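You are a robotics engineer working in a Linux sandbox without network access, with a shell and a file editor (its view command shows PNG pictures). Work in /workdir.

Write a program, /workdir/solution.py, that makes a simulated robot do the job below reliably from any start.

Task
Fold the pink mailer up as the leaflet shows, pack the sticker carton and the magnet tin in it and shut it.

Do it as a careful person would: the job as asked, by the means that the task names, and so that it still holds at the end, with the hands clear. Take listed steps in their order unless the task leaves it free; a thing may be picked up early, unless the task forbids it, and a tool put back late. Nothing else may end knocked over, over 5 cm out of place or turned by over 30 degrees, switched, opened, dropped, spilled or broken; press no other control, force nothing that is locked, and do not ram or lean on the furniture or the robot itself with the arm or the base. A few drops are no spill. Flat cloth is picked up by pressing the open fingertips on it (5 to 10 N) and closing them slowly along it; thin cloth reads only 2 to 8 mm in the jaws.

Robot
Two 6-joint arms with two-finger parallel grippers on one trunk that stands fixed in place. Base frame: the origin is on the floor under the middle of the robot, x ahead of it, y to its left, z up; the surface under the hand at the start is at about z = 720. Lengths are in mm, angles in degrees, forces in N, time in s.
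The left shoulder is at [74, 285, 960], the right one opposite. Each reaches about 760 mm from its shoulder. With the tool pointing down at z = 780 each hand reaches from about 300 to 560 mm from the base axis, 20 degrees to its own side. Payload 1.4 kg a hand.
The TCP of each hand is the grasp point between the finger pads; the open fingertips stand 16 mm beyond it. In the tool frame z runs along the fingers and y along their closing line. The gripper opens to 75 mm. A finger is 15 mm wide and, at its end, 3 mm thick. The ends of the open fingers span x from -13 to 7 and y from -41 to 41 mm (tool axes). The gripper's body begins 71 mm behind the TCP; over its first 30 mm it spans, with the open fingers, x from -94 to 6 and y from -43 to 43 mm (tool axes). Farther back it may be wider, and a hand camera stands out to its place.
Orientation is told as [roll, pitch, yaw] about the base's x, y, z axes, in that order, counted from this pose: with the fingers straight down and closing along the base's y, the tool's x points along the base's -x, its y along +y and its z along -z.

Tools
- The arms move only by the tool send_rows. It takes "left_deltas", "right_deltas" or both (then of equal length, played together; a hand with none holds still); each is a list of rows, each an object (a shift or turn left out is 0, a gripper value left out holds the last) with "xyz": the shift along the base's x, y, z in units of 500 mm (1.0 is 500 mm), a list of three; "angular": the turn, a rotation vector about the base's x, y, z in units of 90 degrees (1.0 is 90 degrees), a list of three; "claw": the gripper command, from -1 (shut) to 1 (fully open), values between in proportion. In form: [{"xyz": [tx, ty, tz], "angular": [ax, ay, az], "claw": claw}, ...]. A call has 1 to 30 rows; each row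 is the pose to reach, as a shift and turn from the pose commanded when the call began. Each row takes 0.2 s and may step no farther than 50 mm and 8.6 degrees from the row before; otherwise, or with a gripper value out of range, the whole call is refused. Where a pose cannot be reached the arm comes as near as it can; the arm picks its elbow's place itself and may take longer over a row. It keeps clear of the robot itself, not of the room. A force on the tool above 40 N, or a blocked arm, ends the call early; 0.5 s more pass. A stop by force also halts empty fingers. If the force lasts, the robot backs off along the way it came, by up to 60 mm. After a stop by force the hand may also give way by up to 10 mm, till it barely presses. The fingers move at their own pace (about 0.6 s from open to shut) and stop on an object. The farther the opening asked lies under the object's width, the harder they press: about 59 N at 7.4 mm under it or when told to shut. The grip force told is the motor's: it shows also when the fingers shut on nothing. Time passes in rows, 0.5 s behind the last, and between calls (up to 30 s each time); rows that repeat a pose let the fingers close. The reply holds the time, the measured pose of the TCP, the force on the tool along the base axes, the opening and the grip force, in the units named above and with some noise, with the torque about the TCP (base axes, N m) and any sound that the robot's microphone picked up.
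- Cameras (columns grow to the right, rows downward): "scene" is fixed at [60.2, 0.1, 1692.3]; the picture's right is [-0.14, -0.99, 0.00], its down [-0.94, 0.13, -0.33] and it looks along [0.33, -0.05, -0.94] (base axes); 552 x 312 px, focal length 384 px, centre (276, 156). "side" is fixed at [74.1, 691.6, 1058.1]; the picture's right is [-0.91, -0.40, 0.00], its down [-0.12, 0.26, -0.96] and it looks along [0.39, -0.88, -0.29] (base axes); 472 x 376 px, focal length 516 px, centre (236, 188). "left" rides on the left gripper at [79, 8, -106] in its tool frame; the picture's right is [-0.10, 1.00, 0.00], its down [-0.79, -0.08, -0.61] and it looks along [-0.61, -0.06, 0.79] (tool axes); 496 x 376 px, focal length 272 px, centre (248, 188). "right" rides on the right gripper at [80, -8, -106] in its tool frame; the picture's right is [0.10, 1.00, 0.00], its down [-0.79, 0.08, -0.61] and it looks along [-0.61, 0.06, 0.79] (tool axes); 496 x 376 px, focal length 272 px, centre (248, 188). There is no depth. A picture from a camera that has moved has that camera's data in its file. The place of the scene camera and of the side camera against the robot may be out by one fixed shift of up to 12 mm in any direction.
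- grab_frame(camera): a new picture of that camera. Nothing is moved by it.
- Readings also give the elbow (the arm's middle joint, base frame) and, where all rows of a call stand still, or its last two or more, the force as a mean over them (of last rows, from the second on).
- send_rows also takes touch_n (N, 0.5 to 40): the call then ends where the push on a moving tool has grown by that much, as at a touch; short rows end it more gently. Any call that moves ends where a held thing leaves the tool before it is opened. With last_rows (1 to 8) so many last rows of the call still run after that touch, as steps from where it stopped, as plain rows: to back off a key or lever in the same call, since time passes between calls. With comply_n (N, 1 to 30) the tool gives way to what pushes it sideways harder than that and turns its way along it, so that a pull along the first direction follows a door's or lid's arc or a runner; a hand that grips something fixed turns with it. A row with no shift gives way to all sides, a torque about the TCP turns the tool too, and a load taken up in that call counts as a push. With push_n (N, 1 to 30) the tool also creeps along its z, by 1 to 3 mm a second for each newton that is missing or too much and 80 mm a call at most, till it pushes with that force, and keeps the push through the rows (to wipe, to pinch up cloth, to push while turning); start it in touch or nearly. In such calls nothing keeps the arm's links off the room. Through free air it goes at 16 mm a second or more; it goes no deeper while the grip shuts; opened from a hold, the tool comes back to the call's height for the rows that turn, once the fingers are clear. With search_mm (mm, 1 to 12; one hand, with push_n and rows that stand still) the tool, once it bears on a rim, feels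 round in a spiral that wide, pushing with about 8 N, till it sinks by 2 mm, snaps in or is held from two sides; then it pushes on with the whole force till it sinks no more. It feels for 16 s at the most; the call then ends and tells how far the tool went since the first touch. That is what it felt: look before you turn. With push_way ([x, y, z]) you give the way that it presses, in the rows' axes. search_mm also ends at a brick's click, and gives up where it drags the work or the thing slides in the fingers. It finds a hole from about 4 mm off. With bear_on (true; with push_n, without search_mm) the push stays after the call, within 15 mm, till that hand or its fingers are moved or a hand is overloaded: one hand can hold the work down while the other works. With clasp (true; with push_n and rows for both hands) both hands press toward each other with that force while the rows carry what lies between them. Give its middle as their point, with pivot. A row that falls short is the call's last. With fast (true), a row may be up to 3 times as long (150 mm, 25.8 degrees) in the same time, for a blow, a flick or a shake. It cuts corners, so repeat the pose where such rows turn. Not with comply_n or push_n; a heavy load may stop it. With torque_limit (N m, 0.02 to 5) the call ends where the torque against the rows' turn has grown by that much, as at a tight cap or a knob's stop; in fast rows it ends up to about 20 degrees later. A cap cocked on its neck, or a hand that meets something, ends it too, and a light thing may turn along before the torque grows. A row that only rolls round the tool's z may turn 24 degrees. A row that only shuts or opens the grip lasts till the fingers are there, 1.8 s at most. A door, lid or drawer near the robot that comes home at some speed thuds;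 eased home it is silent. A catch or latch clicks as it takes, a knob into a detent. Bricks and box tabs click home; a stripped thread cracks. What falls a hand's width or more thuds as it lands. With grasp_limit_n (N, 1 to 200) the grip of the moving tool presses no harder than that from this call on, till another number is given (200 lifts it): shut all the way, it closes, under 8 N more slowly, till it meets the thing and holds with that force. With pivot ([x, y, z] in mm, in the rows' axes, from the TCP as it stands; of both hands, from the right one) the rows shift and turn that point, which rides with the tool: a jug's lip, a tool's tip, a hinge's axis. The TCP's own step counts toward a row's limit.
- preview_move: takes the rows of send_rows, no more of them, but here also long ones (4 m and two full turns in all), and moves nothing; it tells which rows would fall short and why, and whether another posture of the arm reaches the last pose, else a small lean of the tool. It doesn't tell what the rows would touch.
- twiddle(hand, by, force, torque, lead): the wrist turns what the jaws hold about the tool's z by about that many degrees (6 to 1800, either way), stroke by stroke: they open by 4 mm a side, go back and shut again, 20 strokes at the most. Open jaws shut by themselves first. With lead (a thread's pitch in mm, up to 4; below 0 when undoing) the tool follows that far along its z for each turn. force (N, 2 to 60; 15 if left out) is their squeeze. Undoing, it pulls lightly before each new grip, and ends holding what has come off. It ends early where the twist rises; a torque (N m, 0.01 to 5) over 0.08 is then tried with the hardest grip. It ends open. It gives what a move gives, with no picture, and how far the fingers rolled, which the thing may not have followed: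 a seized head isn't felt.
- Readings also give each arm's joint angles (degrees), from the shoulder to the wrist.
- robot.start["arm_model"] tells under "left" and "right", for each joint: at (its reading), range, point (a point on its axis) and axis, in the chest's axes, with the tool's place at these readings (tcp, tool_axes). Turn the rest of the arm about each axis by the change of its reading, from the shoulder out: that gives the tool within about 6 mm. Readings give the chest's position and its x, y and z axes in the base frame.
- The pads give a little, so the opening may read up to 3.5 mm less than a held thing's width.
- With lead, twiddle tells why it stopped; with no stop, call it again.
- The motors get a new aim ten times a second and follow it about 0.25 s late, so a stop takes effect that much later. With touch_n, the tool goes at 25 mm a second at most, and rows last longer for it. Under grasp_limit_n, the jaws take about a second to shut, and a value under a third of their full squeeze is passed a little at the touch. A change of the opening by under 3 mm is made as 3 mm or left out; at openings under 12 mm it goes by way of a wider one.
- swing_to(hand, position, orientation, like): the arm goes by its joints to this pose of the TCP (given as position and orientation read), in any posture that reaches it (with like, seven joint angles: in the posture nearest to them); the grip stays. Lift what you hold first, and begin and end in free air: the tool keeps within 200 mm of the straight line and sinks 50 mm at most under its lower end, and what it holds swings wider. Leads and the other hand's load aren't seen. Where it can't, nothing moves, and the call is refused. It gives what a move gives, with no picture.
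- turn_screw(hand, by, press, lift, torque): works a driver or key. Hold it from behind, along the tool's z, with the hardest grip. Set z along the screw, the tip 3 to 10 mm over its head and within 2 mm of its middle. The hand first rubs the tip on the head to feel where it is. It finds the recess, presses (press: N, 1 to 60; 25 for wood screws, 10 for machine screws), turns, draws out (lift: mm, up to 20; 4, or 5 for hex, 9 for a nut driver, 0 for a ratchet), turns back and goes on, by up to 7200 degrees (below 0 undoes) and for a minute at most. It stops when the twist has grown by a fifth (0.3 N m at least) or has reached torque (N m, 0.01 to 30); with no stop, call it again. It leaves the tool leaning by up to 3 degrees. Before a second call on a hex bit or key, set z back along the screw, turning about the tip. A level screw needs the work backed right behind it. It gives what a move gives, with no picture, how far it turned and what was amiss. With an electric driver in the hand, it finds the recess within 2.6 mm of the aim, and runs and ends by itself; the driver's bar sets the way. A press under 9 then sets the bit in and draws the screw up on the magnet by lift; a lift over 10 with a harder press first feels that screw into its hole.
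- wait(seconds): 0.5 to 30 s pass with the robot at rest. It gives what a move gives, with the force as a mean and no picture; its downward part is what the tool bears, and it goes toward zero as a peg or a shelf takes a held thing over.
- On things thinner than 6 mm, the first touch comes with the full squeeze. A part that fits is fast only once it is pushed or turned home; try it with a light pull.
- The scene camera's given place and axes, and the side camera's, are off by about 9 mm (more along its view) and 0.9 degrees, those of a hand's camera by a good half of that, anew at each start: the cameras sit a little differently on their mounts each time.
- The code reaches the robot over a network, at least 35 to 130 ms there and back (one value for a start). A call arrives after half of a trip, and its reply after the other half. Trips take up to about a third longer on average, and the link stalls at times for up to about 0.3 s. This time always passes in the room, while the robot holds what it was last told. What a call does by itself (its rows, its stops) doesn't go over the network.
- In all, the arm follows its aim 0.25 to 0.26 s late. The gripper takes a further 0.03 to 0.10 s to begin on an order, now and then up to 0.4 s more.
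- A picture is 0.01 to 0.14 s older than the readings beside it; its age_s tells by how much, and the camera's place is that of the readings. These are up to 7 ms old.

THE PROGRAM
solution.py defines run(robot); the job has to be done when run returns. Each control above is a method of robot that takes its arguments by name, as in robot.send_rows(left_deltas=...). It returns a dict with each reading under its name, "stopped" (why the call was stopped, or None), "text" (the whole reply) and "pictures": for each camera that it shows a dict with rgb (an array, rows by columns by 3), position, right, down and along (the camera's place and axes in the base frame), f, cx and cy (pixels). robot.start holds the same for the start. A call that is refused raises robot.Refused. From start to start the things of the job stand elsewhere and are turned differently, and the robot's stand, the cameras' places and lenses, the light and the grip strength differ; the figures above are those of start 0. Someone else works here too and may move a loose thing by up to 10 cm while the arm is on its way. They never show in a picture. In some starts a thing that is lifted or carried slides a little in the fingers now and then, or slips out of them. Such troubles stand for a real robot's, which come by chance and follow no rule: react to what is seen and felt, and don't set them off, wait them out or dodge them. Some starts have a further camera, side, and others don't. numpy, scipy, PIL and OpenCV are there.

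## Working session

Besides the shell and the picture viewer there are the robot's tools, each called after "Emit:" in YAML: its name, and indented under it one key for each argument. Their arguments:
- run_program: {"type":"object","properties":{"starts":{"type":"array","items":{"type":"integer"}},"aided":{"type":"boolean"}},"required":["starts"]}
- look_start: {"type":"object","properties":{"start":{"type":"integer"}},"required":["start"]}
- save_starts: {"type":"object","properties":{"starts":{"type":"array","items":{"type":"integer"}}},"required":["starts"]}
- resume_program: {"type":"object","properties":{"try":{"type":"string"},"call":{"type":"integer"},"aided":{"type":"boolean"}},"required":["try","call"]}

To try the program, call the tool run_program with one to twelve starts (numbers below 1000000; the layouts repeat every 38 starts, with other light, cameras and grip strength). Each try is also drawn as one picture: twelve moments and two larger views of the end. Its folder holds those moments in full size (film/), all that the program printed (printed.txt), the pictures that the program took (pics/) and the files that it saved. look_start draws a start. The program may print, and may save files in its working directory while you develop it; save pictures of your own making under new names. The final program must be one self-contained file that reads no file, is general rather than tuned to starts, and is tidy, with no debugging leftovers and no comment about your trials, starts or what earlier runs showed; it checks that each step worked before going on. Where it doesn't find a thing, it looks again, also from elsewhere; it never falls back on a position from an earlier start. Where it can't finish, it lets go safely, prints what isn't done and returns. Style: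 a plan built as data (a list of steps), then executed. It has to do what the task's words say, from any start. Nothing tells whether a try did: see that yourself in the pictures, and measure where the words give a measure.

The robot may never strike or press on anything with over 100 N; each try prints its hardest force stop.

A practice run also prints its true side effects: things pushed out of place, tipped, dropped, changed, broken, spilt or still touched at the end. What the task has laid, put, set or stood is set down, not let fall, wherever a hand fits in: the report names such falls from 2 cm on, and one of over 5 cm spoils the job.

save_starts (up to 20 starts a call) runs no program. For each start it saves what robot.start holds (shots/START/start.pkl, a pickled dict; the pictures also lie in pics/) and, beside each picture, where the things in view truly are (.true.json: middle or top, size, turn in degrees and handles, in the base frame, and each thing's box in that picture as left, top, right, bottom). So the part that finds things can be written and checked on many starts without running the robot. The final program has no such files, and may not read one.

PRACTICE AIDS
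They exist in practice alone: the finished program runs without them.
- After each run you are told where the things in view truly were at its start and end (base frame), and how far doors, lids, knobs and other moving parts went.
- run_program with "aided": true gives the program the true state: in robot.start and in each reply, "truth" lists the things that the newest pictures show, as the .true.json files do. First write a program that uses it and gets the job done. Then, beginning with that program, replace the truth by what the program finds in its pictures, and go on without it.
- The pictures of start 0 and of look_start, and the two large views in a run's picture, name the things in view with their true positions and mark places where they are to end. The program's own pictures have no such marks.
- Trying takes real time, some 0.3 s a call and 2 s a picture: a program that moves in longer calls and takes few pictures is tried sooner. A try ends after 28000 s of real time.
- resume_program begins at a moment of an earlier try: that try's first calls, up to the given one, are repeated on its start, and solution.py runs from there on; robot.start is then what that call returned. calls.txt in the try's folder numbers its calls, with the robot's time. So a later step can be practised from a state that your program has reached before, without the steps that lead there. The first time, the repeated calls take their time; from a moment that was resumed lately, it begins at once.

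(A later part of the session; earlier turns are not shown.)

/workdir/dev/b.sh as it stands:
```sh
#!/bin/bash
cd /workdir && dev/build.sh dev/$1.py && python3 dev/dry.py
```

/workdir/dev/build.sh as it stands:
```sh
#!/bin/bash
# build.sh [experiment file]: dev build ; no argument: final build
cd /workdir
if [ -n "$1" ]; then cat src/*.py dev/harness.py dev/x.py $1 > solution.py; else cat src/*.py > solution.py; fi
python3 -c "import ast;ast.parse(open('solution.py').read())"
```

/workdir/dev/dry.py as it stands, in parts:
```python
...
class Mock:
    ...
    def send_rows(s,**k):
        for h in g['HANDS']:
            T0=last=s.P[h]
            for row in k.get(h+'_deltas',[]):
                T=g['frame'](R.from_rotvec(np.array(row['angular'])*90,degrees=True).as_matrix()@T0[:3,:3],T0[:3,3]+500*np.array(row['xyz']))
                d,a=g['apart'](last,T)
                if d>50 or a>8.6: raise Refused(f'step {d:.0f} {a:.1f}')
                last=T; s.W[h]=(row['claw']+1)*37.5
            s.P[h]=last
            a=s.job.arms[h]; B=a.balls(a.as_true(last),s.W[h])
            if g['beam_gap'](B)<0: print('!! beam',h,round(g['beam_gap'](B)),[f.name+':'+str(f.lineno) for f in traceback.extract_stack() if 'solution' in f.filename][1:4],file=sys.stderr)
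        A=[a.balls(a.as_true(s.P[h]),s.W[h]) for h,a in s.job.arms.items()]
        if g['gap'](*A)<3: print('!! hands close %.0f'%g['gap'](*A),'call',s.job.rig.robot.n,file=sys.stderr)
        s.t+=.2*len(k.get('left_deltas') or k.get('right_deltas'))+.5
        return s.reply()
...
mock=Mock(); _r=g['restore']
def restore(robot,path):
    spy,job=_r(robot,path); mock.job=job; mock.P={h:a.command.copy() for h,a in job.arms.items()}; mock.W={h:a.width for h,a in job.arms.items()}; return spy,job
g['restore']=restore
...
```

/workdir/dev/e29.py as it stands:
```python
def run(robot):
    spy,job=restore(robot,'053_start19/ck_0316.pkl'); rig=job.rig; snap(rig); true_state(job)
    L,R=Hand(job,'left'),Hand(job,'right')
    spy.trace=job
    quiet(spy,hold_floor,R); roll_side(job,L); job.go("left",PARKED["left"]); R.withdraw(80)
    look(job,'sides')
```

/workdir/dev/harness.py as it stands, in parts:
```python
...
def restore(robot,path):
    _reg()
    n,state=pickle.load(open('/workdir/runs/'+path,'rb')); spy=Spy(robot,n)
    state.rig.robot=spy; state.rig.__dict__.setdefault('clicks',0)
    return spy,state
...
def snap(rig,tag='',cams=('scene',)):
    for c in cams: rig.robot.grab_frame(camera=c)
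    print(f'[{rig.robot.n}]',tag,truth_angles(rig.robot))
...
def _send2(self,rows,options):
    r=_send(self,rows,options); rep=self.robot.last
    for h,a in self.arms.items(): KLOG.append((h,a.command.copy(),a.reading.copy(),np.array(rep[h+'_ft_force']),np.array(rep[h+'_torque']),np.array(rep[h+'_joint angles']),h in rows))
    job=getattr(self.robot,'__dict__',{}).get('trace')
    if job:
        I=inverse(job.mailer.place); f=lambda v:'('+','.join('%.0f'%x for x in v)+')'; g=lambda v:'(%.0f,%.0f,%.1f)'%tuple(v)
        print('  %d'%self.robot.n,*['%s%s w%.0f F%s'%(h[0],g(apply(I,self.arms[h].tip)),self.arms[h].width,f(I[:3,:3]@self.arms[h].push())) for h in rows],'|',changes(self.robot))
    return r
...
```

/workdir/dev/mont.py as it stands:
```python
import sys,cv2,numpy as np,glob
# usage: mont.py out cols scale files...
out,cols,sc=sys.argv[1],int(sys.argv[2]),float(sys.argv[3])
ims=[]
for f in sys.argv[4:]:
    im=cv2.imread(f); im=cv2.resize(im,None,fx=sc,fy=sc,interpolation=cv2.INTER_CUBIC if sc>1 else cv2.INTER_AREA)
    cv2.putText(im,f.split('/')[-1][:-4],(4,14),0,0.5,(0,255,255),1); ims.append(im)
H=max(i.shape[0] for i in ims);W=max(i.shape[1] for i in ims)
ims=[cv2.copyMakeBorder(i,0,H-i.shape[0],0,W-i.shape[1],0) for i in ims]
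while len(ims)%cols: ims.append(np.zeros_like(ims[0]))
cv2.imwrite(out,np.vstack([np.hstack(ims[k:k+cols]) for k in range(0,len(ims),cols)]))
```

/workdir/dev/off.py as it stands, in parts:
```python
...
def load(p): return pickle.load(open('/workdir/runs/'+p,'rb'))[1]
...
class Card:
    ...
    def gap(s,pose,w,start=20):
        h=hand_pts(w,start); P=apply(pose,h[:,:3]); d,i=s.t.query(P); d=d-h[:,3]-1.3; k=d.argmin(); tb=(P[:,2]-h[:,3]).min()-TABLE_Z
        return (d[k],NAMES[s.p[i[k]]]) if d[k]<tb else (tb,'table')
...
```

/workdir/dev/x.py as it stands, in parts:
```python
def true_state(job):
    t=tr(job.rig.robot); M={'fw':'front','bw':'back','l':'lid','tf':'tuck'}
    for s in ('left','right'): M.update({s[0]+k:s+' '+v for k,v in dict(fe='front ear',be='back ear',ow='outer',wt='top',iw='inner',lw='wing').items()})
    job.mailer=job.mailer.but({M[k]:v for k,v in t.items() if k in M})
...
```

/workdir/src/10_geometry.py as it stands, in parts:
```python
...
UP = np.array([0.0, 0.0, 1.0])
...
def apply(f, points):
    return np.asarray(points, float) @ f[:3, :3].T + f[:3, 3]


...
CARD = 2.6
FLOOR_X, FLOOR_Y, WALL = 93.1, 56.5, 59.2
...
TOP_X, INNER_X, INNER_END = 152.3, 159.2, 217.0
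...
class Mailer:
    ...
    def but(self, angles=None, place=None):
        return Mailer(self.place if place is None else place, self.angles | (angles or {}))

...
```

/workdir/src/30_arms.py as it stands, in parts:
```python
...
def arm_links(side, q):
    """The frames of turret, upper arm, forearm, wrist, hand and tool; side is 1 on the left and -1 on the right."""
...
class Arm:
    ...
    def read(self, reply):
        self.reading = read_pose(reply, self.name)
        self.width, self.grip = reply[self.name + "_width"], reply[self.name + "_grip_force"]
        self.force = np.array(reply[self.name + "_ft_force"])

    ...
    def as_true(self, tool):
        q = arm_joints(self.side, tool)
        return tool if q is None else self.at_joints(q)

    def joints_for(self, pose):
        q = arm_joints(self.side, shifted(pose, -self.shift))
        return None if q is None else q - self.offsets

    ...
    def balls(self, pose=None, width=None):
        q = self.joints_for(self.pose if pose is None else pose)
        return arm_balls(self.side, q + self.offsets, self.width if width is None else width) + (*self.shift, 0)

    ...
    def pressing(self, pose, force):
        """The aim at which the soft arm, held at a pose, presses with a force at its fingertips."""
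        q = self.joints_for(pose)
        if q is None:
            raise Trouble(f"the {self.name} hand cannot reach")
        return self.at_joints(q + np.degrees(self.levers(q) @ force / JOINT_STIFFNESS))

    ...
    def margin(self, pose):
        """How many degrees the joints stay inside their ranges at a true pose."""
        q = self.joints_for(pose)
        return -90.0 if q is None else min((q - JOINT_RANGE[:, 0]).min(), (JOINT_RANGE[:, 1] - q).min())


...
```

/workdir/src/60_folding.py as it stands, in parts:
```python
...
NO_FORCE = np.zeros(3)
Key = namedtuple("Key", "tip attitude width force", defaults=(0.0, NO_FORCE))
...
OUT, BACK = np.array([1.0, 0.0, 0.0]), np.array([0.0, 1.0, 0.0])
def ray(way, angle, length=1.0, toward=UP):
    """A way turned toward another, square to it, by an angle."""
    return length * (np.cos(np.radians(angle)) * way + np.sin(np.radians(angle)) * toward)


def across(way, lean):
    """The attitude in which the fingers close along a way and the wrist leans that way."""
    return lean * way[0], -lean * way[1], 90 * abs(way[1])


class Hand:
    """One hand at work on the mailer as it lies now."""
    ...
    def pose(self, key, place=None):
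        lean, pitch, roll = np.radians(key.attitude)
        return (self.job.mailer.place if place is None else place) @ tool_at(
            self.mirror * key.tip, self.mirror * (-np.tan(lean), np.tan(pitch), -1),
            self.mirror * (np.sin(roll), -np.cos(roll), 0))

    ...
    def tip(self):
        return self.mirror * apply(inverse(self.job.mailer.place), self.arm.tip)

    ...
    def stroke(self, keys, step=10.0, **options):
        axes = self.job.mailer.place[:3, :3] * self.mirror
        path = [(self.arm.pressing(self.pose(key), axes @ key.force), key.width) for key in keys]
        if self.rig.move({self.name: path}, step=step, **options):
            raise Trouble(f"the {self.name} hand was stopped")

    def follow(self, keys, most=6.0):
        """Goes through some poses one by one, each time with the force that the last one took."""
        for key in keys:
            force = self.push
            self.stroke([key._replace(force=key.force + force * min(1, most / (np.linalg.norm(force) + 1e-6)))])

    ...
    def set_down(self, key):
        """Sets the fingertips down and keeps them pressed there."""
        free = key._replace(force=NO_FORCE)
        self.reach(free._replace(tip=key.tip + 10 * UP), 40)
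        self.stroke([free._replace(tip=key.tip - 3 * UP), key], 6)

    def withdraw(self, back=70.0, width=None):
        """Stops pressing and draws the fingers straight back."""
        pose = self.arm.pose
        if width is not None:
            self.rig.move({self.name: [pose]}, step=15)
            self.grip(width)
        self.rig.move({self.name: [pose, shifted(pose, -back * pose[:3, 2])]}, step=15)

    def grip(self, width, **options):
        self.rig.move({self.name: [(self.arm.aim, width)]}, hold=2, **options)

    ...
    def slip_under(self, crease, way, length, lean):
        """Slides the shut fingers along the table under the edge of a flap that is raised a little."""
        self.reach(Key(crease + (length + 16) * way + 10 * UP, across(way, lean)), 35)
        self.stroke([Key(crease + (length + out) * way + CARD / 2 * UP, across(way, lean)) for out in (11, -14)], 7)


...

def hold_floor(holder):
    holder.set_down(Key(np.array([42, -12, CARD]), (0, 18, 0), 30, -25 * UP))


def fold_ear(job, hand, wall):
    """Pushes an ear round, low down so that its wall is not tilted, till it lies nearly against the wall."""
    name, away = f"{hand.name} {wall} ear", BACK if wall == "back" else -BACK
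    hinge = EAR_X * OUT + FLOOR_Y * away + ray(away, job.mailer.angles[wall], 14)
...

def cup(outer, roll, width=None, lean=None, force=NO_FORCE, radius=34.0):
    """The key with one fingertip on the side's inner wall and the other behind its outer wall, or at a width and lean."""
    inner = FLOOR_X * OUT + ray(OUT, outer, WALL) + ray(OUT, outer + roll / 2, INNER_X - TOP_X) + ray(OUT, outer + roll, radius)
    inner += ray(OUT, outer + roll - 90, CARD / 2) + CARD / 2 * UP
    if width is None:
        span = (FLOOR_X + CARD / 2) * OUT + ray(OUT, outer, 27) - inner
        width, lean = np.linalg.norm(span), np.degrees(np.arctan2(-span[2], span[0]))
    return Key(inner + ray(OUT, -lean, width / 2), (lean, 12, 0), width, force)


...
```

View /workdir/runs/055_start19/film.png

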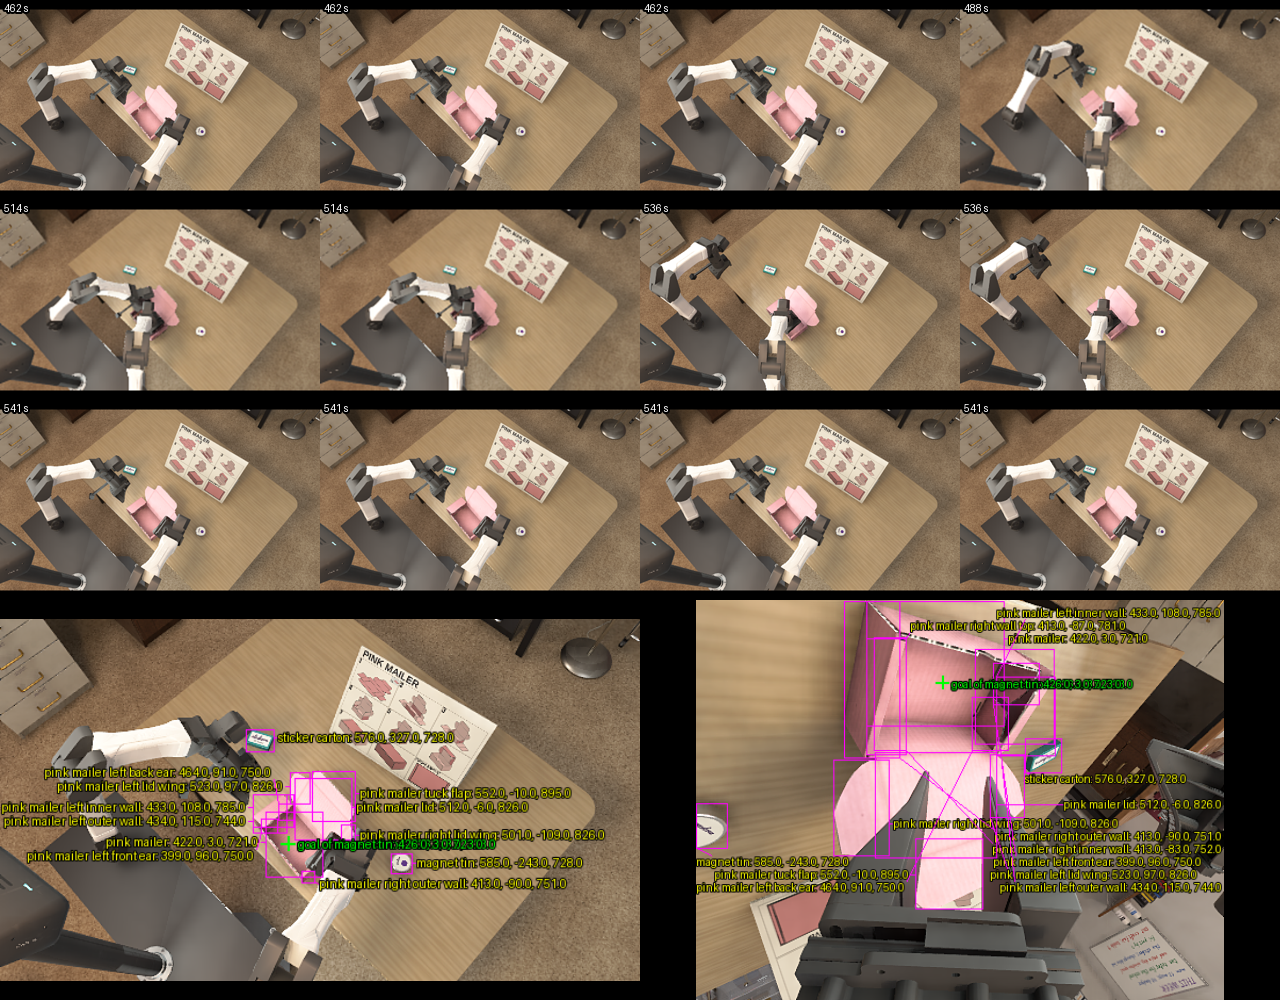

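```bash
cd /workdir && cat runs/046_start19/printed.txt | cut -c1-160 | head -50; echo; cat runs/052_start19/printed.txt | cut -c1-160 | head -40; cat dev/e21.py dev/e22.py | head -40; grep -n "def roll_side" -A32 runs/046_start19/solution.py | head -60
```

```text
[278]  box [421.0, 6.0, 721.0] yaw -95.0 tilt 0 bw=87 lbe=91 lfe=88 liw=-0 low=0 lwt=0 rbe=90 rfe=90 riw=15 rlw=0 row=90 rwt=86
  279 r(78,0,40.2) w41 F(-0,0,-4) | rwt=92 lbe=91 row=90 riw=18 rfe=90 rbe=90 lfe=88 bw=87 x=421 y=6 yaw=-95
  280 r(79,1,34.0) w33 F(0,0,-5) | rwt=98 riw=36 fw=86
  281 r(81,1,30.1) w26 F(0,0,-4) | riw=51
  282 r(77,-1,18.8) w32 F(1,-0,-3) | riw=53
  283 r(77,-2,8.6) w32 F(1,-0,-3) | riw=58
  284 r(78,-3,1.0) w32 F(1,-0,-3) | riw=60
   [285] stopped: stopped in row 3 (right hand): the held thing left the tool; the commanded pose is now the measured one
  286 r(80,-2,1.9) w22 F(0,-0,0) | riw=85 lbe=93 rwt=82 x=423
  287 r(82,-1,2.1) w22 F(1,0,1) | 
   [288] stopped: stopped in row 2 (right hand): the held thing left the tool; the commanded pose is now the measured one
  289 r(86,-3,2.1) w16 F(-0,-0,0) | riw=106 rwt=70 yaw=-97
  290 r(87,-2,3.6) w16 F(0,0,1) | 
  291 r(88,-1,3.2) w8 F(0,0,0) | riw=110
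[293]  box [424.0, 7.0, 722.0] yaw -96.0 tilt 0 bw=87 fw=86 lbe=94 lfe=88 liw=-0 low=0 lwt=0 rbe=90 rfe=90 riw=110 row=90 rwt=70
== checkpoint 293 squeezed t=431.8
  294 r(89,-2,3.1) w24 F(0,0,1) | 
  295 r(91,-17,66.4) w24 F(0,-0,2) | 
[301] side seen [423.    6.5] -96.2 front=86 back=85 lid=-30 tuck=14 lo=0 lt=-0 lfe=98 lbe=94 lw=-2 ro=89 rt=70 ri=109 rfe=91 rbe=89 share 0.79 n 347
     true box [424.0, 7.0, 722.0] yaw -96.0 tilt 0 bw=87 fw=86 lbe=94 lfe=88 l=-32 rfe=90 rwt=70
== checkpoint 301 side t=437.5

[288]  box [421.0, 7.0, 721.0] yaw -95.0 tilt 0 bw=87 fw=86 lbe=91 lfe=88 liw=-0 llw=-0 low=0 lwt=0 rfe=90 riw=110 row=90 rwt=70
289 open R [89.7 -3.   6.7] w 18.1 g 0.1 F [0.5 0.2 1.3] {'row': 89.8, 'rwt': 69.6, 'riw': 109.0}
290 up R [89.7 -3.5 13.3] w 18.1 g 0.0 F [0.5 0.2 1.8] {'row': 89.8, 'rwt': 69.6, 'riw': 108.9}
291 shut R [88.7 -2.8 13.5] w 8.9 g 13.7 F [0.7 0.1 1.9] {'row': 89.9, 'rwt': 70.6, 'riw': 109.5}
292 8 R [88.2 -4.3 12.1] w 8.9 g 13.3 F [ 0.1  0.8 -9.8] {'row': 89.9, 'rwt': 70.8, 'riw': 109.3}
293 14 R [89.8 -3.6 10.9] w 9.2 g 13.8 F [ -0.    0.6 -15.5] {'row': 89.7, 'rwt': 77.2, 'riw': 103.0}
   [294] ['heard: click, click']
294 20 R [89.8 -4.5  9.2] w 9.2 g 14.5 F [  0.1   0.4 -20.8] {'row': 89.7, 'rwt': 80.3, 'riw': 100.0}
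295 26 R [89.5 -5.4 -0.8] w 9.2 g 14.7 F [  0.9  -0.6 -21.5] {'row': 89.7, 'rwt': 81.1, 'riw': 99.3}
297 open R [88.4 -1.9  1.7] w 20.0 g 0.0 F [ 0.2  0.5 -1.1] {'row': 89.6, 'rwt': 81.1, 'riw': 98.1}
298 out R [ 89.5 -17.   66. ] w 20.0 g 0.1 F [ 0.3 -0.2  2. ] {'row': 89.6, 'rwt': 81.1, 'riw': 98.1}
302 top R [88.6 -2.8 58.7] w 0.0 g 43.0 F [  0.4  -0.2 -18.1] {'row': 90.0, 'rwt': 87.9, 'riw': 92.5}
303 off R [ 90.9 -10.   85.4] w 0.0 g 43.3 F [-0.1  0.1  1. ] {'row': 89.5, 'rwt': 86.8, 'riw': 92.5}
== checkpoint 303 locked t=451.4
def run(robot):
    spy,job=restore(robot,'044_start19/ck_0246.pkl'); rig=job.rig; snap(rig); spy.trace=job
    L,R=Hand(job,'left'),Hand(job,'right')
    hold_ear(job,L); look(job,'held',('scene','right'))
    peel(R,156*OUT,OUT,61)
    R.stroke([cup(12,25,0,30,-2*OUT,48)])
    R.follow([cup(25,30,0,50),cup(50,35,0,52),cup(68,40,30,55),cup(80,50,55,55),cup(85,65,62,55),cup(86,80),cup(87,95),cup(87,110)])
    snap(rig,'',('side','scene')); checkpoint(spy,job,'half')
    R.follow([cup(88,125),cup(90,140),cup(90,155),cup(90,168)])
    R.stroke([cup(90,180,0.5,0)],hold=3); snap(rig,'',('side','scene')); checkpoint(spy,job,'squeezed')
    R.stroke([cup(90,180)._replace(width=30)],hold=2); R.withdraw(70)
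    look(job,'side',('scene','right'))
def run(robot):
    spy,job=restore(robot,'045_start19/ck_0277.pkl'); rig=job.rig; snap(rig); spy.trace=job
    L,R=Hand(job,'left'),Hand(job,'right')
    R.follow([cup(88,125),cup(90,140),cup(90,152)])
    def low(w,z,f=0): return Key(np.array([FLOOR_X+CARD/2-w/2,0,z]),(0,12,0),w,-f*UP)
    R.stroke([low(32,22,5)]); R.stroke([low(32,12,5)]); R.stroke([low(32,5,5)])
    R.stroke([low(24,5,1)],hold=1); R.stroke([low(16,5,0)],hold=1)
    R.stroke([low(9,5)._replace(width=0.5)],hold=3); snap(rig,'',('side','scene')); checkpoint(spy,job,'squeezed')
    R.stroke([low(9,5)._replace(width=24)],hold=2); R.withdraw(70)
    look(job,'side',('scene','right'))
```

```bash
cd /workdir && ls runs/055_start19/pics; python3 dev/mont.py v/a.png 2 1.6 runs/055_start19/pics/423_right.png runs/055_start19/pics/424_left.png; ls start0/pics; python3 -c "
import json;d=json.load(open('/workdir/shots/19/pics/000_scene.true.json')) if __import__('os').path.exists('/workdir/shots/19/pics/000_scene.true.json') else None
print(json.dumps(d)[:3000])"; ls shots/19 shots/19/pics
```

```text
369_right.json
369_right.png
370_scene.json
370_scene.png
420_scene.json
420_scene.png
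423_right.json
423_right.png
424_left.json
424_left.png
425_scene.json
425_scene.png
426_scene.json
426_scene.png
427_left.json
427_left.png
428_right.json
428_right.png
000_left.json
000_left.png
000_right.json
000_right.png
000_scene.json
000_scene.png
000_side.json
000_side.png
{"time_s": 0.0, "things": [{"name": "pink mailer", "centre": [436.0, -38.0, 721.0], "size": [186.0, 113.0, 3.0], "yaw": -84.0, "tilt": 0, "foot_top_z": [720.0, 723.0], "box": [236, 171, 302, 231]}, {"name": "sticker carton", "centre": [576.0, 327.0, 728.0], "size": [75.0, 48.0, 17.0], "yaw": -65.0, "tilt": 0, "foot_top_z": [720.0, 737.0], "box": [212, 95, 236, 114]}, {"name": "pink mailer inside", "top": [440.0, -37.0, 723.0], "size": [142.0, 86.0], "yaw": -84.0}, {"name": "magnet tin", "centre": [585.0, -243.0, 728.0], "size": [54.0, 54.0, 17.0], "yaw": -157.0, "tilt": 0, "foot_top_z": [720.0, 737.0], "box": [337, 202, 355, 219]}, {"name": "pink mailer left front ear", "centre": [339.0, 67.0, 721.0], "handles": [[340.0, 87.0, 721.0]], "moves": "turns", "axis": [0.99, 0.11, 0.0], "pivot": [339.0, 42.0, 721.0], "now": -0.0, "shut_open": [90.0, 0.0], "box": [217, 189, 236, 210]}, {"name": "pink mailer left inner wall", "centre": [415.0, 149.0, 721.0], "handles": [[412.0, 170.0, 721.0]], "moves": "turns", "axis": [0.99, 0.11, 0.0], "pivot": [418.0, 120.0, 721.0], "now": 0.0, "shut_open": [90.0, 0.0], "box": [210, 152, 242, 184]}, {"name": "pink mailer left wall top", "centre": [418.0, 117.0, 721.0], "moves": "turns", "axis": [0.99, 0.11, 0.0], "pivot": [419.0, 114.0, 721.0], "now": 0.0, "shut_open": [90.0, 0.0], "box": [222, 161, 243, 185]}, {"name": "pink mailer left outer wall", "centre": [422.0, 85.0, 721.0], "moves": "turns", "axis": [0.99, 0.11, 0.0], "pivot": [425.0, 55.0, 721.0], "now": -0.0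, "shut_open": [90.0, 0.0], "box": [222, 161, 257, 196]}, {"name": "pink mailer front wall", "centre": [351.0, -47.0, 721.0], "moves": "turns", "axis": [-0.11, 0.99, 0.0], "pivot": [380.0, -44.0, 721.0], "now": -0.0, "shut_open": [90.0, 0.0], "box": [225, 197, 280, 245]}, {"name": "pink mailer left back ear", "centre": [507.0, 86.0, 721.0], "handles": [[501.0, 105.0, 721.0]], "moves": "turns", "axis": [0.99, 0.11, 0.0], "pivot": [512.0, 61.0, 721.0], "now": 0.0, "shut_open": [90.0, 0.0], "box": [248, 154, 268, 171]}, {"name": "pink mailer back wall", "centre": [521.0, -28.0, 721.0], "moves": "turns", "axis": [0.11, -0.99, 0.0], "pivot": [492.0, -31.0, 721.0], "now": -0.0, "shut_open": [90.0, 0.0], "box": [258, 159, 312, 203]}, {"name": "pink mailer left lid wing", "centre": [594.0, 85.0, 721.0], "handles": [[604.0, 106.0, 721.0]], "moves": "turns", "axis": [0.99, 0.11, 0.0], "pivot": [594.0, 63.0, 721.0], "now": 0.0, "shut_open": [90.0, 0.0], "box": [267, 134, 289, 159]}, {"name": "pink mailer right front ear", "centre": [365.0, -161.0, 721.0], "handles": [[371.0, -180.0, 721.0]], "moves": "turns", "axis": [-0.99, -0.11, 0.0], "pivot": [360.0, -137.0, 721.0], "now": 0.0, "shut_open": [90.0, 0.0], "box": [269, 231, 291, 251]}, {"name": "pink mailer right outer wall", "centre": [450.0, -160.0, 721.0], "moves": "turns", "axis": [-0.99, -0.11, 0.0], "pivot": [446.0, -130.0, 721.0], "now": -0.0, "shut_open": [90.0, 0.0], "box": [281, 204, 317, 242]}, {"name": "
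shots/19:
pics
start.pkl

shots/19/pics:
000_left.json
000_left.png
000_left.true.json
000_right.json
000_right.png
000_right.true.json
000_scene.json
000_scene.png
000_scene.true.json
000_side.json
000_side.png
000_side.true.json
```

```bash
cd /workdir
python3 - <<'E'
import re
s=open('dev/harness.py').read()
s=s.replace("""'%s%s w%.0f F%s'%(h[0],g(apply(I,self.arms[h].tip)),self.arms[h].width,f(""","""'%s%s w%s F%s'%(h[0],g(apply(I,self.arms[h].tip)),'%.1f g%.0f'%(self.arms[h].width,self.arms[h].grip) if self.arms[h].grip>2 and self.arms[h].width>1 else '%.0f'%self.arms[h].width,f(""")
open('dev/harness.py','w').write(s)
E
tail -5 runs/055_start19/calls.txt; sed -n 345,356p runs/055_start19/calls.txt | cut -c1-200
cat > dev/e30.py <<'E'
def run(robot):
    spy,job=restore(robot,'053_start19/ck_0316.pkl'); rig=job.rig; spy.n=348
    for a in rig.arms.values(): a.read(robot.start)
    snap(rig); true_state(job); spy.trace=job
    L,R=Hand(job,'left'),Hand(job,'right'); a=L.arm
    print(a.width,a.grip,a.force)
    def astride(width, height, down=0.0):
        return Key(np.array([FLOOR_X + CARD / 2 - width / 2, 0, height]), (0, 12, 0), width, -down * UP)
    a.command=arm_links(1,a.joints_for(a.pressing(L.pose(astride(14,15)),NO_FORCE)))[-1]; a.opening=7.3
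    for down in (10,21,28,34):
        L.stroke([astride(9.5, 8, down)._replace(width=7.3)]); print(a.force,R.arm.force,R.tip)
    snap(rig,'',('side','left','right'))
    L.grip(20); print(a.force)
E
dev/build.sh dev/e30.py
```

```text
369 540.8 s grab_frame
370 541.0 s grab_frame
371 541.1 s grab_frame
372 541.3 s grab_frame
373 541.4 s grab_frame
345 506.1 s send_rows
346 507.5 s send_rows
347 508.6 s send_rows
348 510.0 s send_rows
349 511.7 s send_rows
350 512.9 s send_rows
351 514.0 s send_rows
352 515.2 s send_rows
353 517.1 s send_rows
354 518.3 s send_rows
355 520.1 s send_rows
356 521.2 s send_rows
```

Emit:
resume_program:
  try: "055_start19"
  call: 348
  aided: true

```text
start 19: the program ran to its end; ended at 518 s after 9 calls; force stops 0; side effects: order box is still touched; order box left inner is still touched; picture: runs/056_start19/film.png
truly, at the start (base frame, mm): pink mailer middle [436.0, -38.0, 721.0], turned -84.0 degrees; sticker carton middle [576.0, 327.0, 728.0], turned -65.0 degrees; pink mailer inside top [440.0, -37.0, 723.0], turned -84.0 degrees; magnet tin middle [585.0, -243.0, 728.0], turned -157.0 degrees; pink mailer left front ear middle [339.0, 67.0, 721.0], turned to -0.0 degrees (shut 90.0, open 0.0); pink mailer left inner wall middle [415.0, 149.0, 721.0], turned to 0.0 degrees (shut 90.0, open 0.0); pink mailer left wall top middle [418.0, 117.0, 721.0], turned to 0.0 degrees (shut 90.0, open 0.0); pink mailer left outer wall middle [422.0, 85.0, 721.0], turned to -0.0 degrees (shut 90.0, open 0.0); pink mailer front wall middle [351.0, -47.0, 721.0], turned to -0.0 degrees (shut 90.0, open 0.0); pink mailer left back ear middle [507.0, 86.0, 721.0], turned to 0.0 degrees (shut 90.0, open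 0.0); pink mailer back wall middle [521.0, -28.0, 721.0], turned to -0.0 degrees (shut 90.0, open 0.0); pink mailer left lid wing middle [594.0, 85.0, 721.0], turned to 0.0 degrees (shut 90.0, open 0.0); pink mailer right front ear middle [365.0, -161.0, 721.0], turned to 0.0 degrees (shut 90.0, open 0.0); pink mailer right outer wall middle [450.0, -160.0, 721.0], turned to -0.0 degrees (shut 90.0, open 0.0); pink mailer right inner wall middle [457.0, -225.0, 721.0], turned to 0.0 degrees (shut 90.0, open 0.0); pink mailer lid middle [605.0, -19.0, 721.0], turned to 0.0 degrees (shut 90.0, open 0.0)
truly, at the end (base frame, mm): pink mailer middle [422.0, 3.0, 721.0], turned -96.0 degrees; sticker carton middle [576.0, 327.0, 728.0], turned -65.0 degrees; pink mailer inside top [426.0, 3.0, 723.0], turned -96.0 degrees; magnet tin middle [585.0, -243.0, 728.0], turned -157.0 degrees; pink mailer left outer wall middle [432.0, 96.0, 751.0], turned to 90.2 degrees (shut 90.0, open 0.0); pink mailer left inner wall middle [431.0, 88.0, 755.0], turned to 118.9 degrees (shut 90.0, open 0.0); pink mailer left front ear middle [399.0, 96.0, 750.0], turned to 89.8 degrees (shut 90.0, open 0.0); pink mailer left wall top middle [432.0, 93.0, 782.0], turned to 56.8 degrees (shut 90.0, open 0.0); pink mailer right inner wall middle [413.0, -83.0, 752.0], turned to 92.5 degrees (shut 90.0, open 0.0); pink mailer right front ear middle [381.0, -83.0, 750.0], turned to 89.5 degrees (shut 90.0, open 0.0); pink mailer front wall middle [365.0, 9.0, 751.0], turned to 88.4 degrees (shut 90.0, open 0.0); pink mailer right outer wall middle [413.0, -90.0, 751.0], turned to 89.5 degrees (shut 90.0, open 0.0); pink mailer right wall top middle [413.0, -87.0, 781.0], turned to 86.8 degrees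 (shut 90.0, open 0.0); pink mailer back wall middle [479.0, -3.0, 751.0], turned to 88.0 degrees (shut 90.0, open 0.0); pink mailer left lid wing middle [523.0, 97.0, 826.0], turned to -0.3 degrees (shut 90.0, open 0.0); pink mailer lid middle [512.0, -6.0, 826.0], turned to -33.0 degrees (shut 90.0, open 0.0)
truly, parts that move: pink mailer left front ear turns from 90 (shut) to 0 (open) degrees: -0 at the start, -0 to 90 on the way, 89.8 at the end; pink mailer left inner wall turns from 90 (shut) to 0 (open) degrees: 0 at the start, 0 to 130.5 on the way, 118.9 at the end; pink mailer left wall top turns from 90 (shut) to 0 (open) degrees: 0 at the start, 0 to 60.9 on the way, 56.8 at the end; pink mailer left outer wall turns from 90 (shut) to 0 (open) degrees: -0 at the start, -0 to 90.5 on the way, 90.2 at the end; pink mailer front wall turns from 90 (shut) to 0 (open) degrees: -0 at the start, -0 to 88.4 on the way, 88.4 at the end; pink mailer left back ear turns from 90 (shut) to 0 (open) degrees: 0 at the start, 0 to 90 on the way, 89.9 at the end; pink mailer back wall turns from 90 (shut) to 0 (open) degrees: -0 at the start, -0 to 88 on the way, 88 at the end; pink mailer left lid wing turns from 90 (shut) to 0 (open) degrees: 0 at the start, -0.3 to 0 on the way, -0.3 at the end
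[349]  box [422.0, 3.0, 721.0] yaw -96.0 tilt 0 bw=88 fw=88 lbe=90 lfe=90 liw=123 llw=-0 low=90 lwt=57 rfe=90 riw=92 row=90 rwt=87
8.5 25.5 [ 1.1  0.6 -0.8]
  350 l(-89,-5,9.0) w8.5 g26 F(-0,1,-11) | low=90 liw=121 lfe=90 lwt=59 lbe=90 riw=92 rfe=90 fw=88 row=90 rwt=87 bw=88 x=422 y=3 yaw=-96
[-2.6  0.6 11.3] [ 0.5  0.  22.7] [ 44.7 -17.4  -1.8]
  351 l(-90,-5,7.9) w8.5 g25 F(-0,0,-21) | 
[ 0.7  0.1 20.2] [-0.3  1.  22.3] [ 44.7 -17.3  -1.8]
  352 l(-90,-8,5.5) w8.5 g25 F(-0,-0,-27) | lwt=60
[ 0.4 -0.1 26.5] [ 1.   0.9 21.9] [ 44.7 -17.3  -1.9]
  353 l(-91,-11,0.9) w8.5 g26 F(-1,-1,-32) | liw=119
[ 0.2 -0.3 31.1] [ 1.1 -0.2 23.5] [ 44.7 -17.3  -1.9]
[356]  box [422.0, 3.0, 721.0] yaw -96.0 tilt 0 bw=88 fw=88 lfe=90 liw=119 llw=-0 low=90 lwt=61 l=-33 rfe=90 riw=92 row=90 rwt=87
  357 l(-92,-13,-6.4) w20 F(-1,-1,-28) | lwt=57 l=-33
[ 1.7  0.  27.8]
```

```bash
cd /workdir && python3 - <<'E'
s=open('src/60_folding.py').read()
a=s.index('def cup(')
s=s[:a]+'''def cup(outer, roll, radius, slack=0.0, width=None, lean=None, force=NO_FORCE):
    """The key with one fingertip on the side's inner wall and the other behind its outer wall, or at a width and lean."""
    inner = FLOOR_X * OUT + ray(OUT, outer, WALL) + ray(OUT, outer + np.clip(roll - 20, 0, 90), INNER_X - TOP_X)
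    inner += ray(OUT, outer + roll, radius) + ray(OUT, outer + roll - 90, CARD / 2) + CARD / 2 * UP
    if width is None:
        span = (FLOOR_X + CARD / 2) * OUT + ray(OUT, outer, 27) - inner
        width, lean = np.linalg.norm(span) + slack, np.degrees(np.arctan2(-span[2], span[0]))
    return Key(inner + ray(OUT, -lean, width / 2), (lean, 12, 0), width, force)


def peel(hand, crease, way, length):
    """Creases a flat flap by the friction of the shut fingertips on its edge, so that it stays raised a little."""
    attitude = across(way, 4)
    hand.set_down(Key(crease + (length + 11) * way, attitude, 0, -5 * UP))
    edge = crease + (length + 2.5) * way
    hand.stroke([Key(edge, attitude, 0, force) for force in (-3 * way - 5 * UP, -8 * way - 5 * UP, -8 * way)], 7)
    hand.stroke([Key(crease + ray(way, angle, length + 2.5), attitude, 0, ray(way, angle, -8) + ray(way, angle + 90, 1.5))
                 for angle in (5, 10, 18, 28, 38, 48, 58, 68)], 7)
    hand.stroke([Key(crease + ray(way, angle, length + out), attitude) for angle, out in ((66, 6), (45, 22))], 12)


def roll_side(job, hand):
    """Raises a side's outer wall, rolls its inner wall over the ears and presses the tabs into their slots."""
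    def astride(width, height, down=0.0):
        return Key(np.array([FLOOR_X + CARD / 2 - width / 2, 0, height]), (0, 12, 0), width, -down * UP)

    peel(hand, (TOP_X + INNER_X) / 2 * OUT, OUT, 61)
    job.mailer = job.mailer.but({f"{hand.name} top": 15.0, f"{hand.name} inner": 15.0})
    hand.slip_under((TOP_X + INNER_X) / 2 * OUT, OUT, 61, 50)
    hand.stroke([cup(8, 30, 34, 0, 0, 50, -OUT), cup(25, 30, 32, 0, 0, 50, -2 * OUT)])
    hand.follow([cup(50, 35, 29, 0, 0, 52), cup(68, 40, 26, 0, 30, 55), cup(80, 45, 26, 0, 55, 55), cup(86, 60, 29, 0, 68, 55)]
                + [cup(*values) for values in ((87, 75, 33, 6), (87, 90, 37, 4), (87, 105, 41), (88, 120, 44), (89, 135, 47),
                                               (90, 150, 48))])
    hand.stroke([astride(32, 15, 3)])
    hand.stroke([astride(14, 15)._replace(width=32)])
    hand.grip(7.3)
    if hand.arm.width < 8.0:
        return hand.withdraw(68, 20)
    clicks = job.rig.clicks
    for down in (10, 16, 21, 26, 31):
        hand.stroke([astride(9.5, 8, down)._replace(width=7.3)])
        if job.rig.clicks > clicks or hand.tip[2] < 4:
            break
    hand.withdraw(68, 20)
    if job.rig.clicks > clicks:
        hand.set_down(Key(np.array([88.5, 0, 63]), (0, 12, 0), 0, -20 * UP))
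        hand.withdraw(30)
        job.mailer = job.mailer.but({f"{hand.name} {part}": 90.0 for part in ("outer", "top", "inner")})
'''
open('src/60_folding.py','w').write(s)
E
dev/b.sh e29
```

```text
dry ok t=51 []
```

Emit:
resume_program:
  try: "053_start19"
  call: 316
  aided: true

```text
start 19: the program crashed; ended at 505 s after 28 calls; force stops 1, the hardest at 40 N; side effects: order box left side is still touched; order box left inner is still touched; picture: runs/057_start19/film.png
truly, at the start (base frame, mm): pink mailer middle [436.0, -38.0, 721.0], turned -84.0 degrees; sticker carton middle [576.0, 327.0, 728.0], turned -65.0 degrees; pink mailer inside top [440.0, -37.0, 723.0], turned -84.0 degrees; magnet tin middle [585.0, -243.0, 728.0], turned -157.0 degrees; pink mailer left front ear middle [339.0, 67.0, 721.0], turned to -0.0 degrees (shut 90.0, open 0.0); pink mailer left inner wall middle [415.0, 149.0, 721.0], turned to 0.0 degrees (shut 90.0, open 0.0); pink mailer left wall top middle [418.0, 117.0, 721.0], turned to 0.0 degrees (shut 90.0, open 0.0); pink mailer left outer wall middle [422.0, 85.0, 721.0], turned to -0.0 degrees (shut 90.0, open 0.0); pink mailer front wall middle [351.0, -47.0, 721.0], turned to -0.0 degrees (shut 90.0, open 0.0); pink mailer left back ear middle [507.0, 86.0, 721.0], turned to 0.0 degrees (shut 90.0, open 0.0); pink mailer back wall middle [521.0, -28.0, 721.0], turned to -0.0 degrees (shut 90.0, open 0.0); pink mailer left lid wing middle [594.0, 85.0, 721.0], turned to 0.0 degrees (shut 90.0, open 0.0); pink mailer right front ear middle [365.0, -161.0, 721.0], turned to 0.0 degrees (shut 90.0, open 0.0); pink mailer right outer wall middle [450.0, -160.0, 721.0], turned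 to -0.0 degrees (shut 90.0, open 0.0); pink mailer right inner wall middle [457.0, -225.0, 721.0], turned to 0.0 degrees (shut 90.0, open 0.0); pink mailer lid middle [605.0, -19.0, 721.0], turned to 0.0 degrees (shut 90.0, open 0.0)
truly, at the end (base frame, mm): pink mailer middle [421.0, 3.0, 721.0], turned -96.0 degrees; sticker carton middle [576.0, 327.0, 728.0], turned -65.0 degrees; pink mailer inside top [425.0, 3.0, 723.0], turned -96.0 degrees; magnet tin middle [585.0, -243.0, 728.0], turned -157.0 degrees; pink mailer left inner wall middle [427.0, 70.0, 757.0], turned to 40.8 degrees (shut 90.0, open 0.0); pink mailer left wall top middle [430.0, 92.0, 780.0], turned to 98.9 degrees (shut 90.0, open 0.0); pink mailer left outer wall middle [430.0, 96.0, 751.0], turned to 90.3 degrees (shut 90.0, open 0.0); pink mailer left front ear middle [397.0, 96.0, 750.0], turned to 89.8 degrees (shut 90.0, open 0.0); pink mailer left back ear middle [462.0, 89.0, 751.0], turned to 89.8 degrees (shut 90.0, open 0.0); pink mailer right inner wall middle [412.0, -83.0, 752.0], turned to 92.5 degrees (shut 90.0, open 0.0); pink mailer right front ear middle [380.0, -83.0, 750.0], turned to 89.5 degrees (shut 90.0, open 0.0); pink mailer front wall middle [364.0, 9.0, 751.0], turned to 88.3 degrees (shut 90.0, open 0.0); pink mailer right outer wall middle [412.0, -90.0, 751.0], turned to 89.5 degrees (shut 90.0, open 0.0); pink mailer right wall top middle [412.0, -87.0, 781.0], turned to 86.8 degrees (shut 90.0, open 0.0); pink mailer back wall middle [478.0, -3.0, 751.0], turned to 87.8 degrees (shut 90.0, open 0.0); pink mailer left lid wing middle [521.0, 97.0, 826.0], turned to -0.3 degrees (shut 90.0, open 0.0)
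truly, parts that move: pink mailer left front ear turns from 90 (shut) to 0 (open) degrees: -0 at the start, -0 to 90.1 on the way, 89.8 at the end; pink mailer left inner wall turns from 90 (shut) to 0 (open) degrees: 0 at the start, 0 to 41 on the way, 40.8 at the end; pink mailer left wall top turns from 90 (shut) to 0 (open) degrees: 0 at the start, 0 to 99.3 on the way, 98.9 at the end; pink mailer left outer wall turns from 90 (shut) to 0 (open) degrees: -0 at the start, -0 to 90.4 on the way, 90.3 at the end; pink mailer front wall turns from 90 (shut) to 0 (open) degrees: -0 at the start, -0 to 88.3 on the way, 88.3 at the end; pink mailer left back ear turns from 90 (shut) to 0 (open) degrees: 0 at the start, 0 to 90 on the way, 89.8 at the end; pink mailer back wall turns from 90 (shut) to 0 (open) degrees: -0 at the start, -0 to 87.8 on the way, 87.8 at the end; pink mailer left lid wing turns from 90 (shut) to 0 (open) degrees: 0 at the start, -0.3 to 0 on the way, -0.3 at the end
2) | 
  326 l(-162,-4,41.2) w0 F(1,-0,2) | lwt=2 liw=3
  327 l(-212,-1,56.2) w0 F(-0,0,1) | 
  329 l(-233,-2,10.0) w0 F(0,0,0) | 
  331 l(-212,-2,-2.6) w0 F(2,0,-0) | 
  332 l(-172,-1,51.2) w0 F(1,-0,2) | liw=14 lwt=14 low=25
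  333 l(-136,-2,83.2) w0 F(1,-0,1) | liw=12 lwt=12 low=56 lbe=86
  334 l(-116,1,83.1) w30 F(2,0,-0) | low=73 lbe=88
  335 l(-101,-0,70.5) w54 F(1,0,-1) | low=87 lbe=89
  336 l(-88,3,62.4) w68 F(2,0,-2) | lwt=19 liw=18 low=90 lfe=90
  337 l(-78,3,52.3) w68 F(1,-1,-2) | lwt=40
  338 l(-74,2,44.2) w61 F(-0,-1,-2) | lwt=65
  339 l(-74,-1,38.7) w54 F(-0,-1,-2) | lwt=83
  340 l(-72,-6,31.9) w48 F(-1,-0,-1) | lwt=99
  341 l(-75,-5,32.2) w42 F(-1,1,-4) | liw=28
   [342] stopped: stopped in row 2 (right hand): the force on the tool passed its limit at 40 N (the readings are from after the stop) (forearm on the other arm); the commanded pose is now the measured one
   [342] ['the left wrist leant on something, up to 9 N']
  343 l(-75,-2,29.6) w34 F(0,-0,0) | liw=41
Traceback (most recent call last):
  File "solution.py", line 1280, in run
    quiet(spy,hold_floor,R); roll_side(job,L); job.go("left",PARKED["left"]); R.withdraw(80)
                             ~~~~~~~~~^^^^^^^
  File "solution.py", line 1142, in roll_side
    hand.follow([cup(50, 35, 29, 0, 0, 52), cup(68, 40, 26, 0, 30, 55), cup(80, 45, 26, 0, 55, 55), cup(86, 60, 29, 0, 68, 55)]
    ~~~~~~~~~~~^^^^^^^^^^^^^^^^^^^^^^^^^^^^^^^^^^^^^^^^^^^^^^^^^^^^^^^^^^^^^^^^^^^^^^^^^^^^^^^^^^^^^^^^^^^^^^^^^^^^^^^^^^^^^^^^
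  File "solution.py", line 970, in follow
    self.stroke([key._replace(force=key.force + force * min(1, most / (np.linalg.norm(force) + 1e-6)))])
    ~~~~~~~~~~~^^^^^^^^^^^^^^^^^^^^^^^^^^^^^^^^^^^^^^^^^^^^^^^^^^^^^^^^^^^^^^^^^^^^^^^^^^^^^^^^^^^^^^^^^
  File "solution.py", line 964, in stroke
    raise Trouble(f"the {self.name} hand was stopped")
<run_path>.Trouble: the left hand was stopped
```

```bash
cd /workdir
cat > v/t.py <<'E'
exec(open('/workdir/dev/off.py').read())
job=load('053_start19/ck_0316.pkl'); L,R=Hand(job,'left'),Hand(job,'right')
def show(hk):
  hb=R.arm.balls(R.pose(hk),hk.width); out=[]
  for k in [cup(87,75,33,6),cup(88,120,44),cup(89,135,47),cup(90,150,48),Key(np.array([78,0,15.]),(0,12,0),32),Key(np.array([90,0,8.]),(0,12,0),8)]:
    wb=L.arm.balls(L.pose(k),k.width); D=cdist(wb[:,:3],hb[:,:3])-wb[:,3:]-hb[:,3]; i=np.unravel_index(D.argmin(),D.shape); out.append((round(D.min()),int(i[0]),int(i[1])))
  print(hk.tip,hk.attitude,out,round(R.arm.margin(R.pose(hk))),Card(job.mailer,('floor',)).gap(R.pose(hk),hk.width))
show(Key(np.array([42,-12,CARD]),(0,18,0),30))
for x,l in ((25,22),(15,28),(35,15)): show(Key(np.array([x,-12,CARD]),(l,18,0),0))
print(cup(90,150,48),cup(89,135,47))
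E
python3 v/t.py; python3 dev/mont.py v/a.png 2 1.0 runs/057_start19/film/11*.png runs/057_start19/film/10*.png
```

```text
[ 42.  -12.    2.6] (0, 18, 0) [(53, 8, 18), (34, 10, 18), (21, 12, 19), (-13, 5, 5), (25, 5, 5), (36, 5, 5)] 62 (np.float64(8.100991853407395), 'right inner')
[ 25.  -12.    2.6] (22, 18, 0) [(78, 8, 16), (58, 9, 16), (50, 11, 2), (36, 3, 2), (54, 10, 16), (69, 3, 2)] 65 (np.float64(-0.48038360775402544), 'right outer')
[ 15.  -12.    2.6] (28, 18, 0) [(74, 8, 16), (54, 9, 16), (46, 10, 16), (37, 11, 16), (50, 10, 16), (70, 3, 2)] 63 (np.float64(-0.0814186550609377), 'right top')
[ 35.  -12.    2.6] (15, 18, 0) [(82, 8, 16), (61, 9, 16), (47, 11, 2), (26, 5, 5), (55, 3, 2), (66, 3, 2)] 68 (np.float64(0.3655335970899687), 'right top')
Key(tip=array([77.7,  0. , 23.3]), attitude=(np.float64(-12.550888712647945), 12, 0), width=np.float64(34.14170416130292), force=array([0., 0., 0.])) Key(tip=array([73.7,  0. , 27.9]), attitude=(np.float64(2.5711849516099905), 12, 0), width=np.float64(42.39168562702264), force=array([0., 0., 0.]))
```

View /workdir/v/a.png

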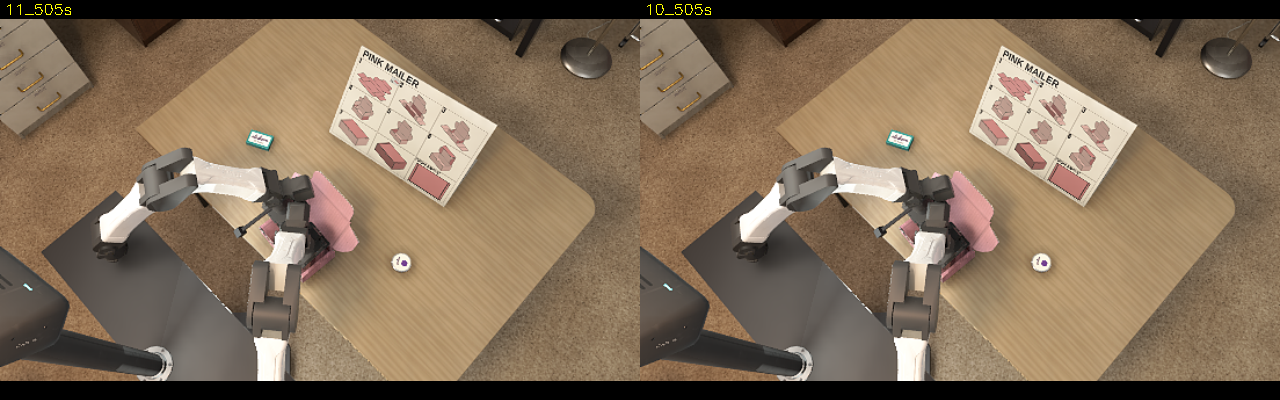

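```bash
cd /workdir && python3 - <<'E'
s=open('src/60_folding.py').read()
s=s.replace("span = (FLOOR_X + CARD / 2) * OUT + ray(OUT, outer, 27) - inner","span = (FLOOR_X + CARD / 2) * OUT + ray(OUT, outer, min(27, inner[2] - 2)) - inner")
s=s.replace('''def hold_floor(holder):
    holder.set_down(Key(np.array([42, -12, CARD]), (0, 18, 0), 30, -25 * UP))
''','''def hold_floor(holder):
    holder.set_down(Key(np.array([42, -12, CARD]), (0, 18, 0), 30, -25 * UP))


def hold_beside(holder):
    holder.set_down(Key(np.array([30, -12, CARD]), (12, 18, 0), 0, -2 * OUT - 27 * UP))
''')
s=s.replace('''    hand.stroke([Key(crease + ray(way, angle, length + 2.5), attitude, 0, ray(way, angle, -8) + ray(way, angle + 90, 1.5))
                 for angle in (5, 10, 18, 28, 38, 48, 58, 68)], 7)
''','''    for angles in ((5, 10, 18), (28, 38), (48, 58)):
        hand.stroke([Key(crease + ray(way, angle, length + 2.5), attitude, 0, ray(way, angle, -9) + ray(way, angle + 90, 1.5))
                     for angle in angles], 7)
''').replace("for angle, out in ((66, 6), (45, 22))]","for angle, out in ((56, 6), (40, 22))]")
open('src/60_folding.py','w').write(s)
s=open('dev/dry.py').read()
s=s.replace("            s.P[h]=last\n","            s.P[h]=last; s.C[h]=last\n            dz=g['TABLE_Z']-g['apply'](s.job.arms[h].as_true(last),g['TIP'])[2]\n            if dz>0: last=s.P[h]=g['shifted'](last,(0,0,dz))\n").replace("T0=last=s.P[h]","T0=last=s.C[h]").replace("mock.W={","mock.C=dict(mock.P); mock.W={")
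open('dev/dry.py','w').write(s)
E
sed -i 's/hold_floor/hold_beside/' dev/e29.py; dev/b.sh e29
```

```text
dry ok t=52 []
```

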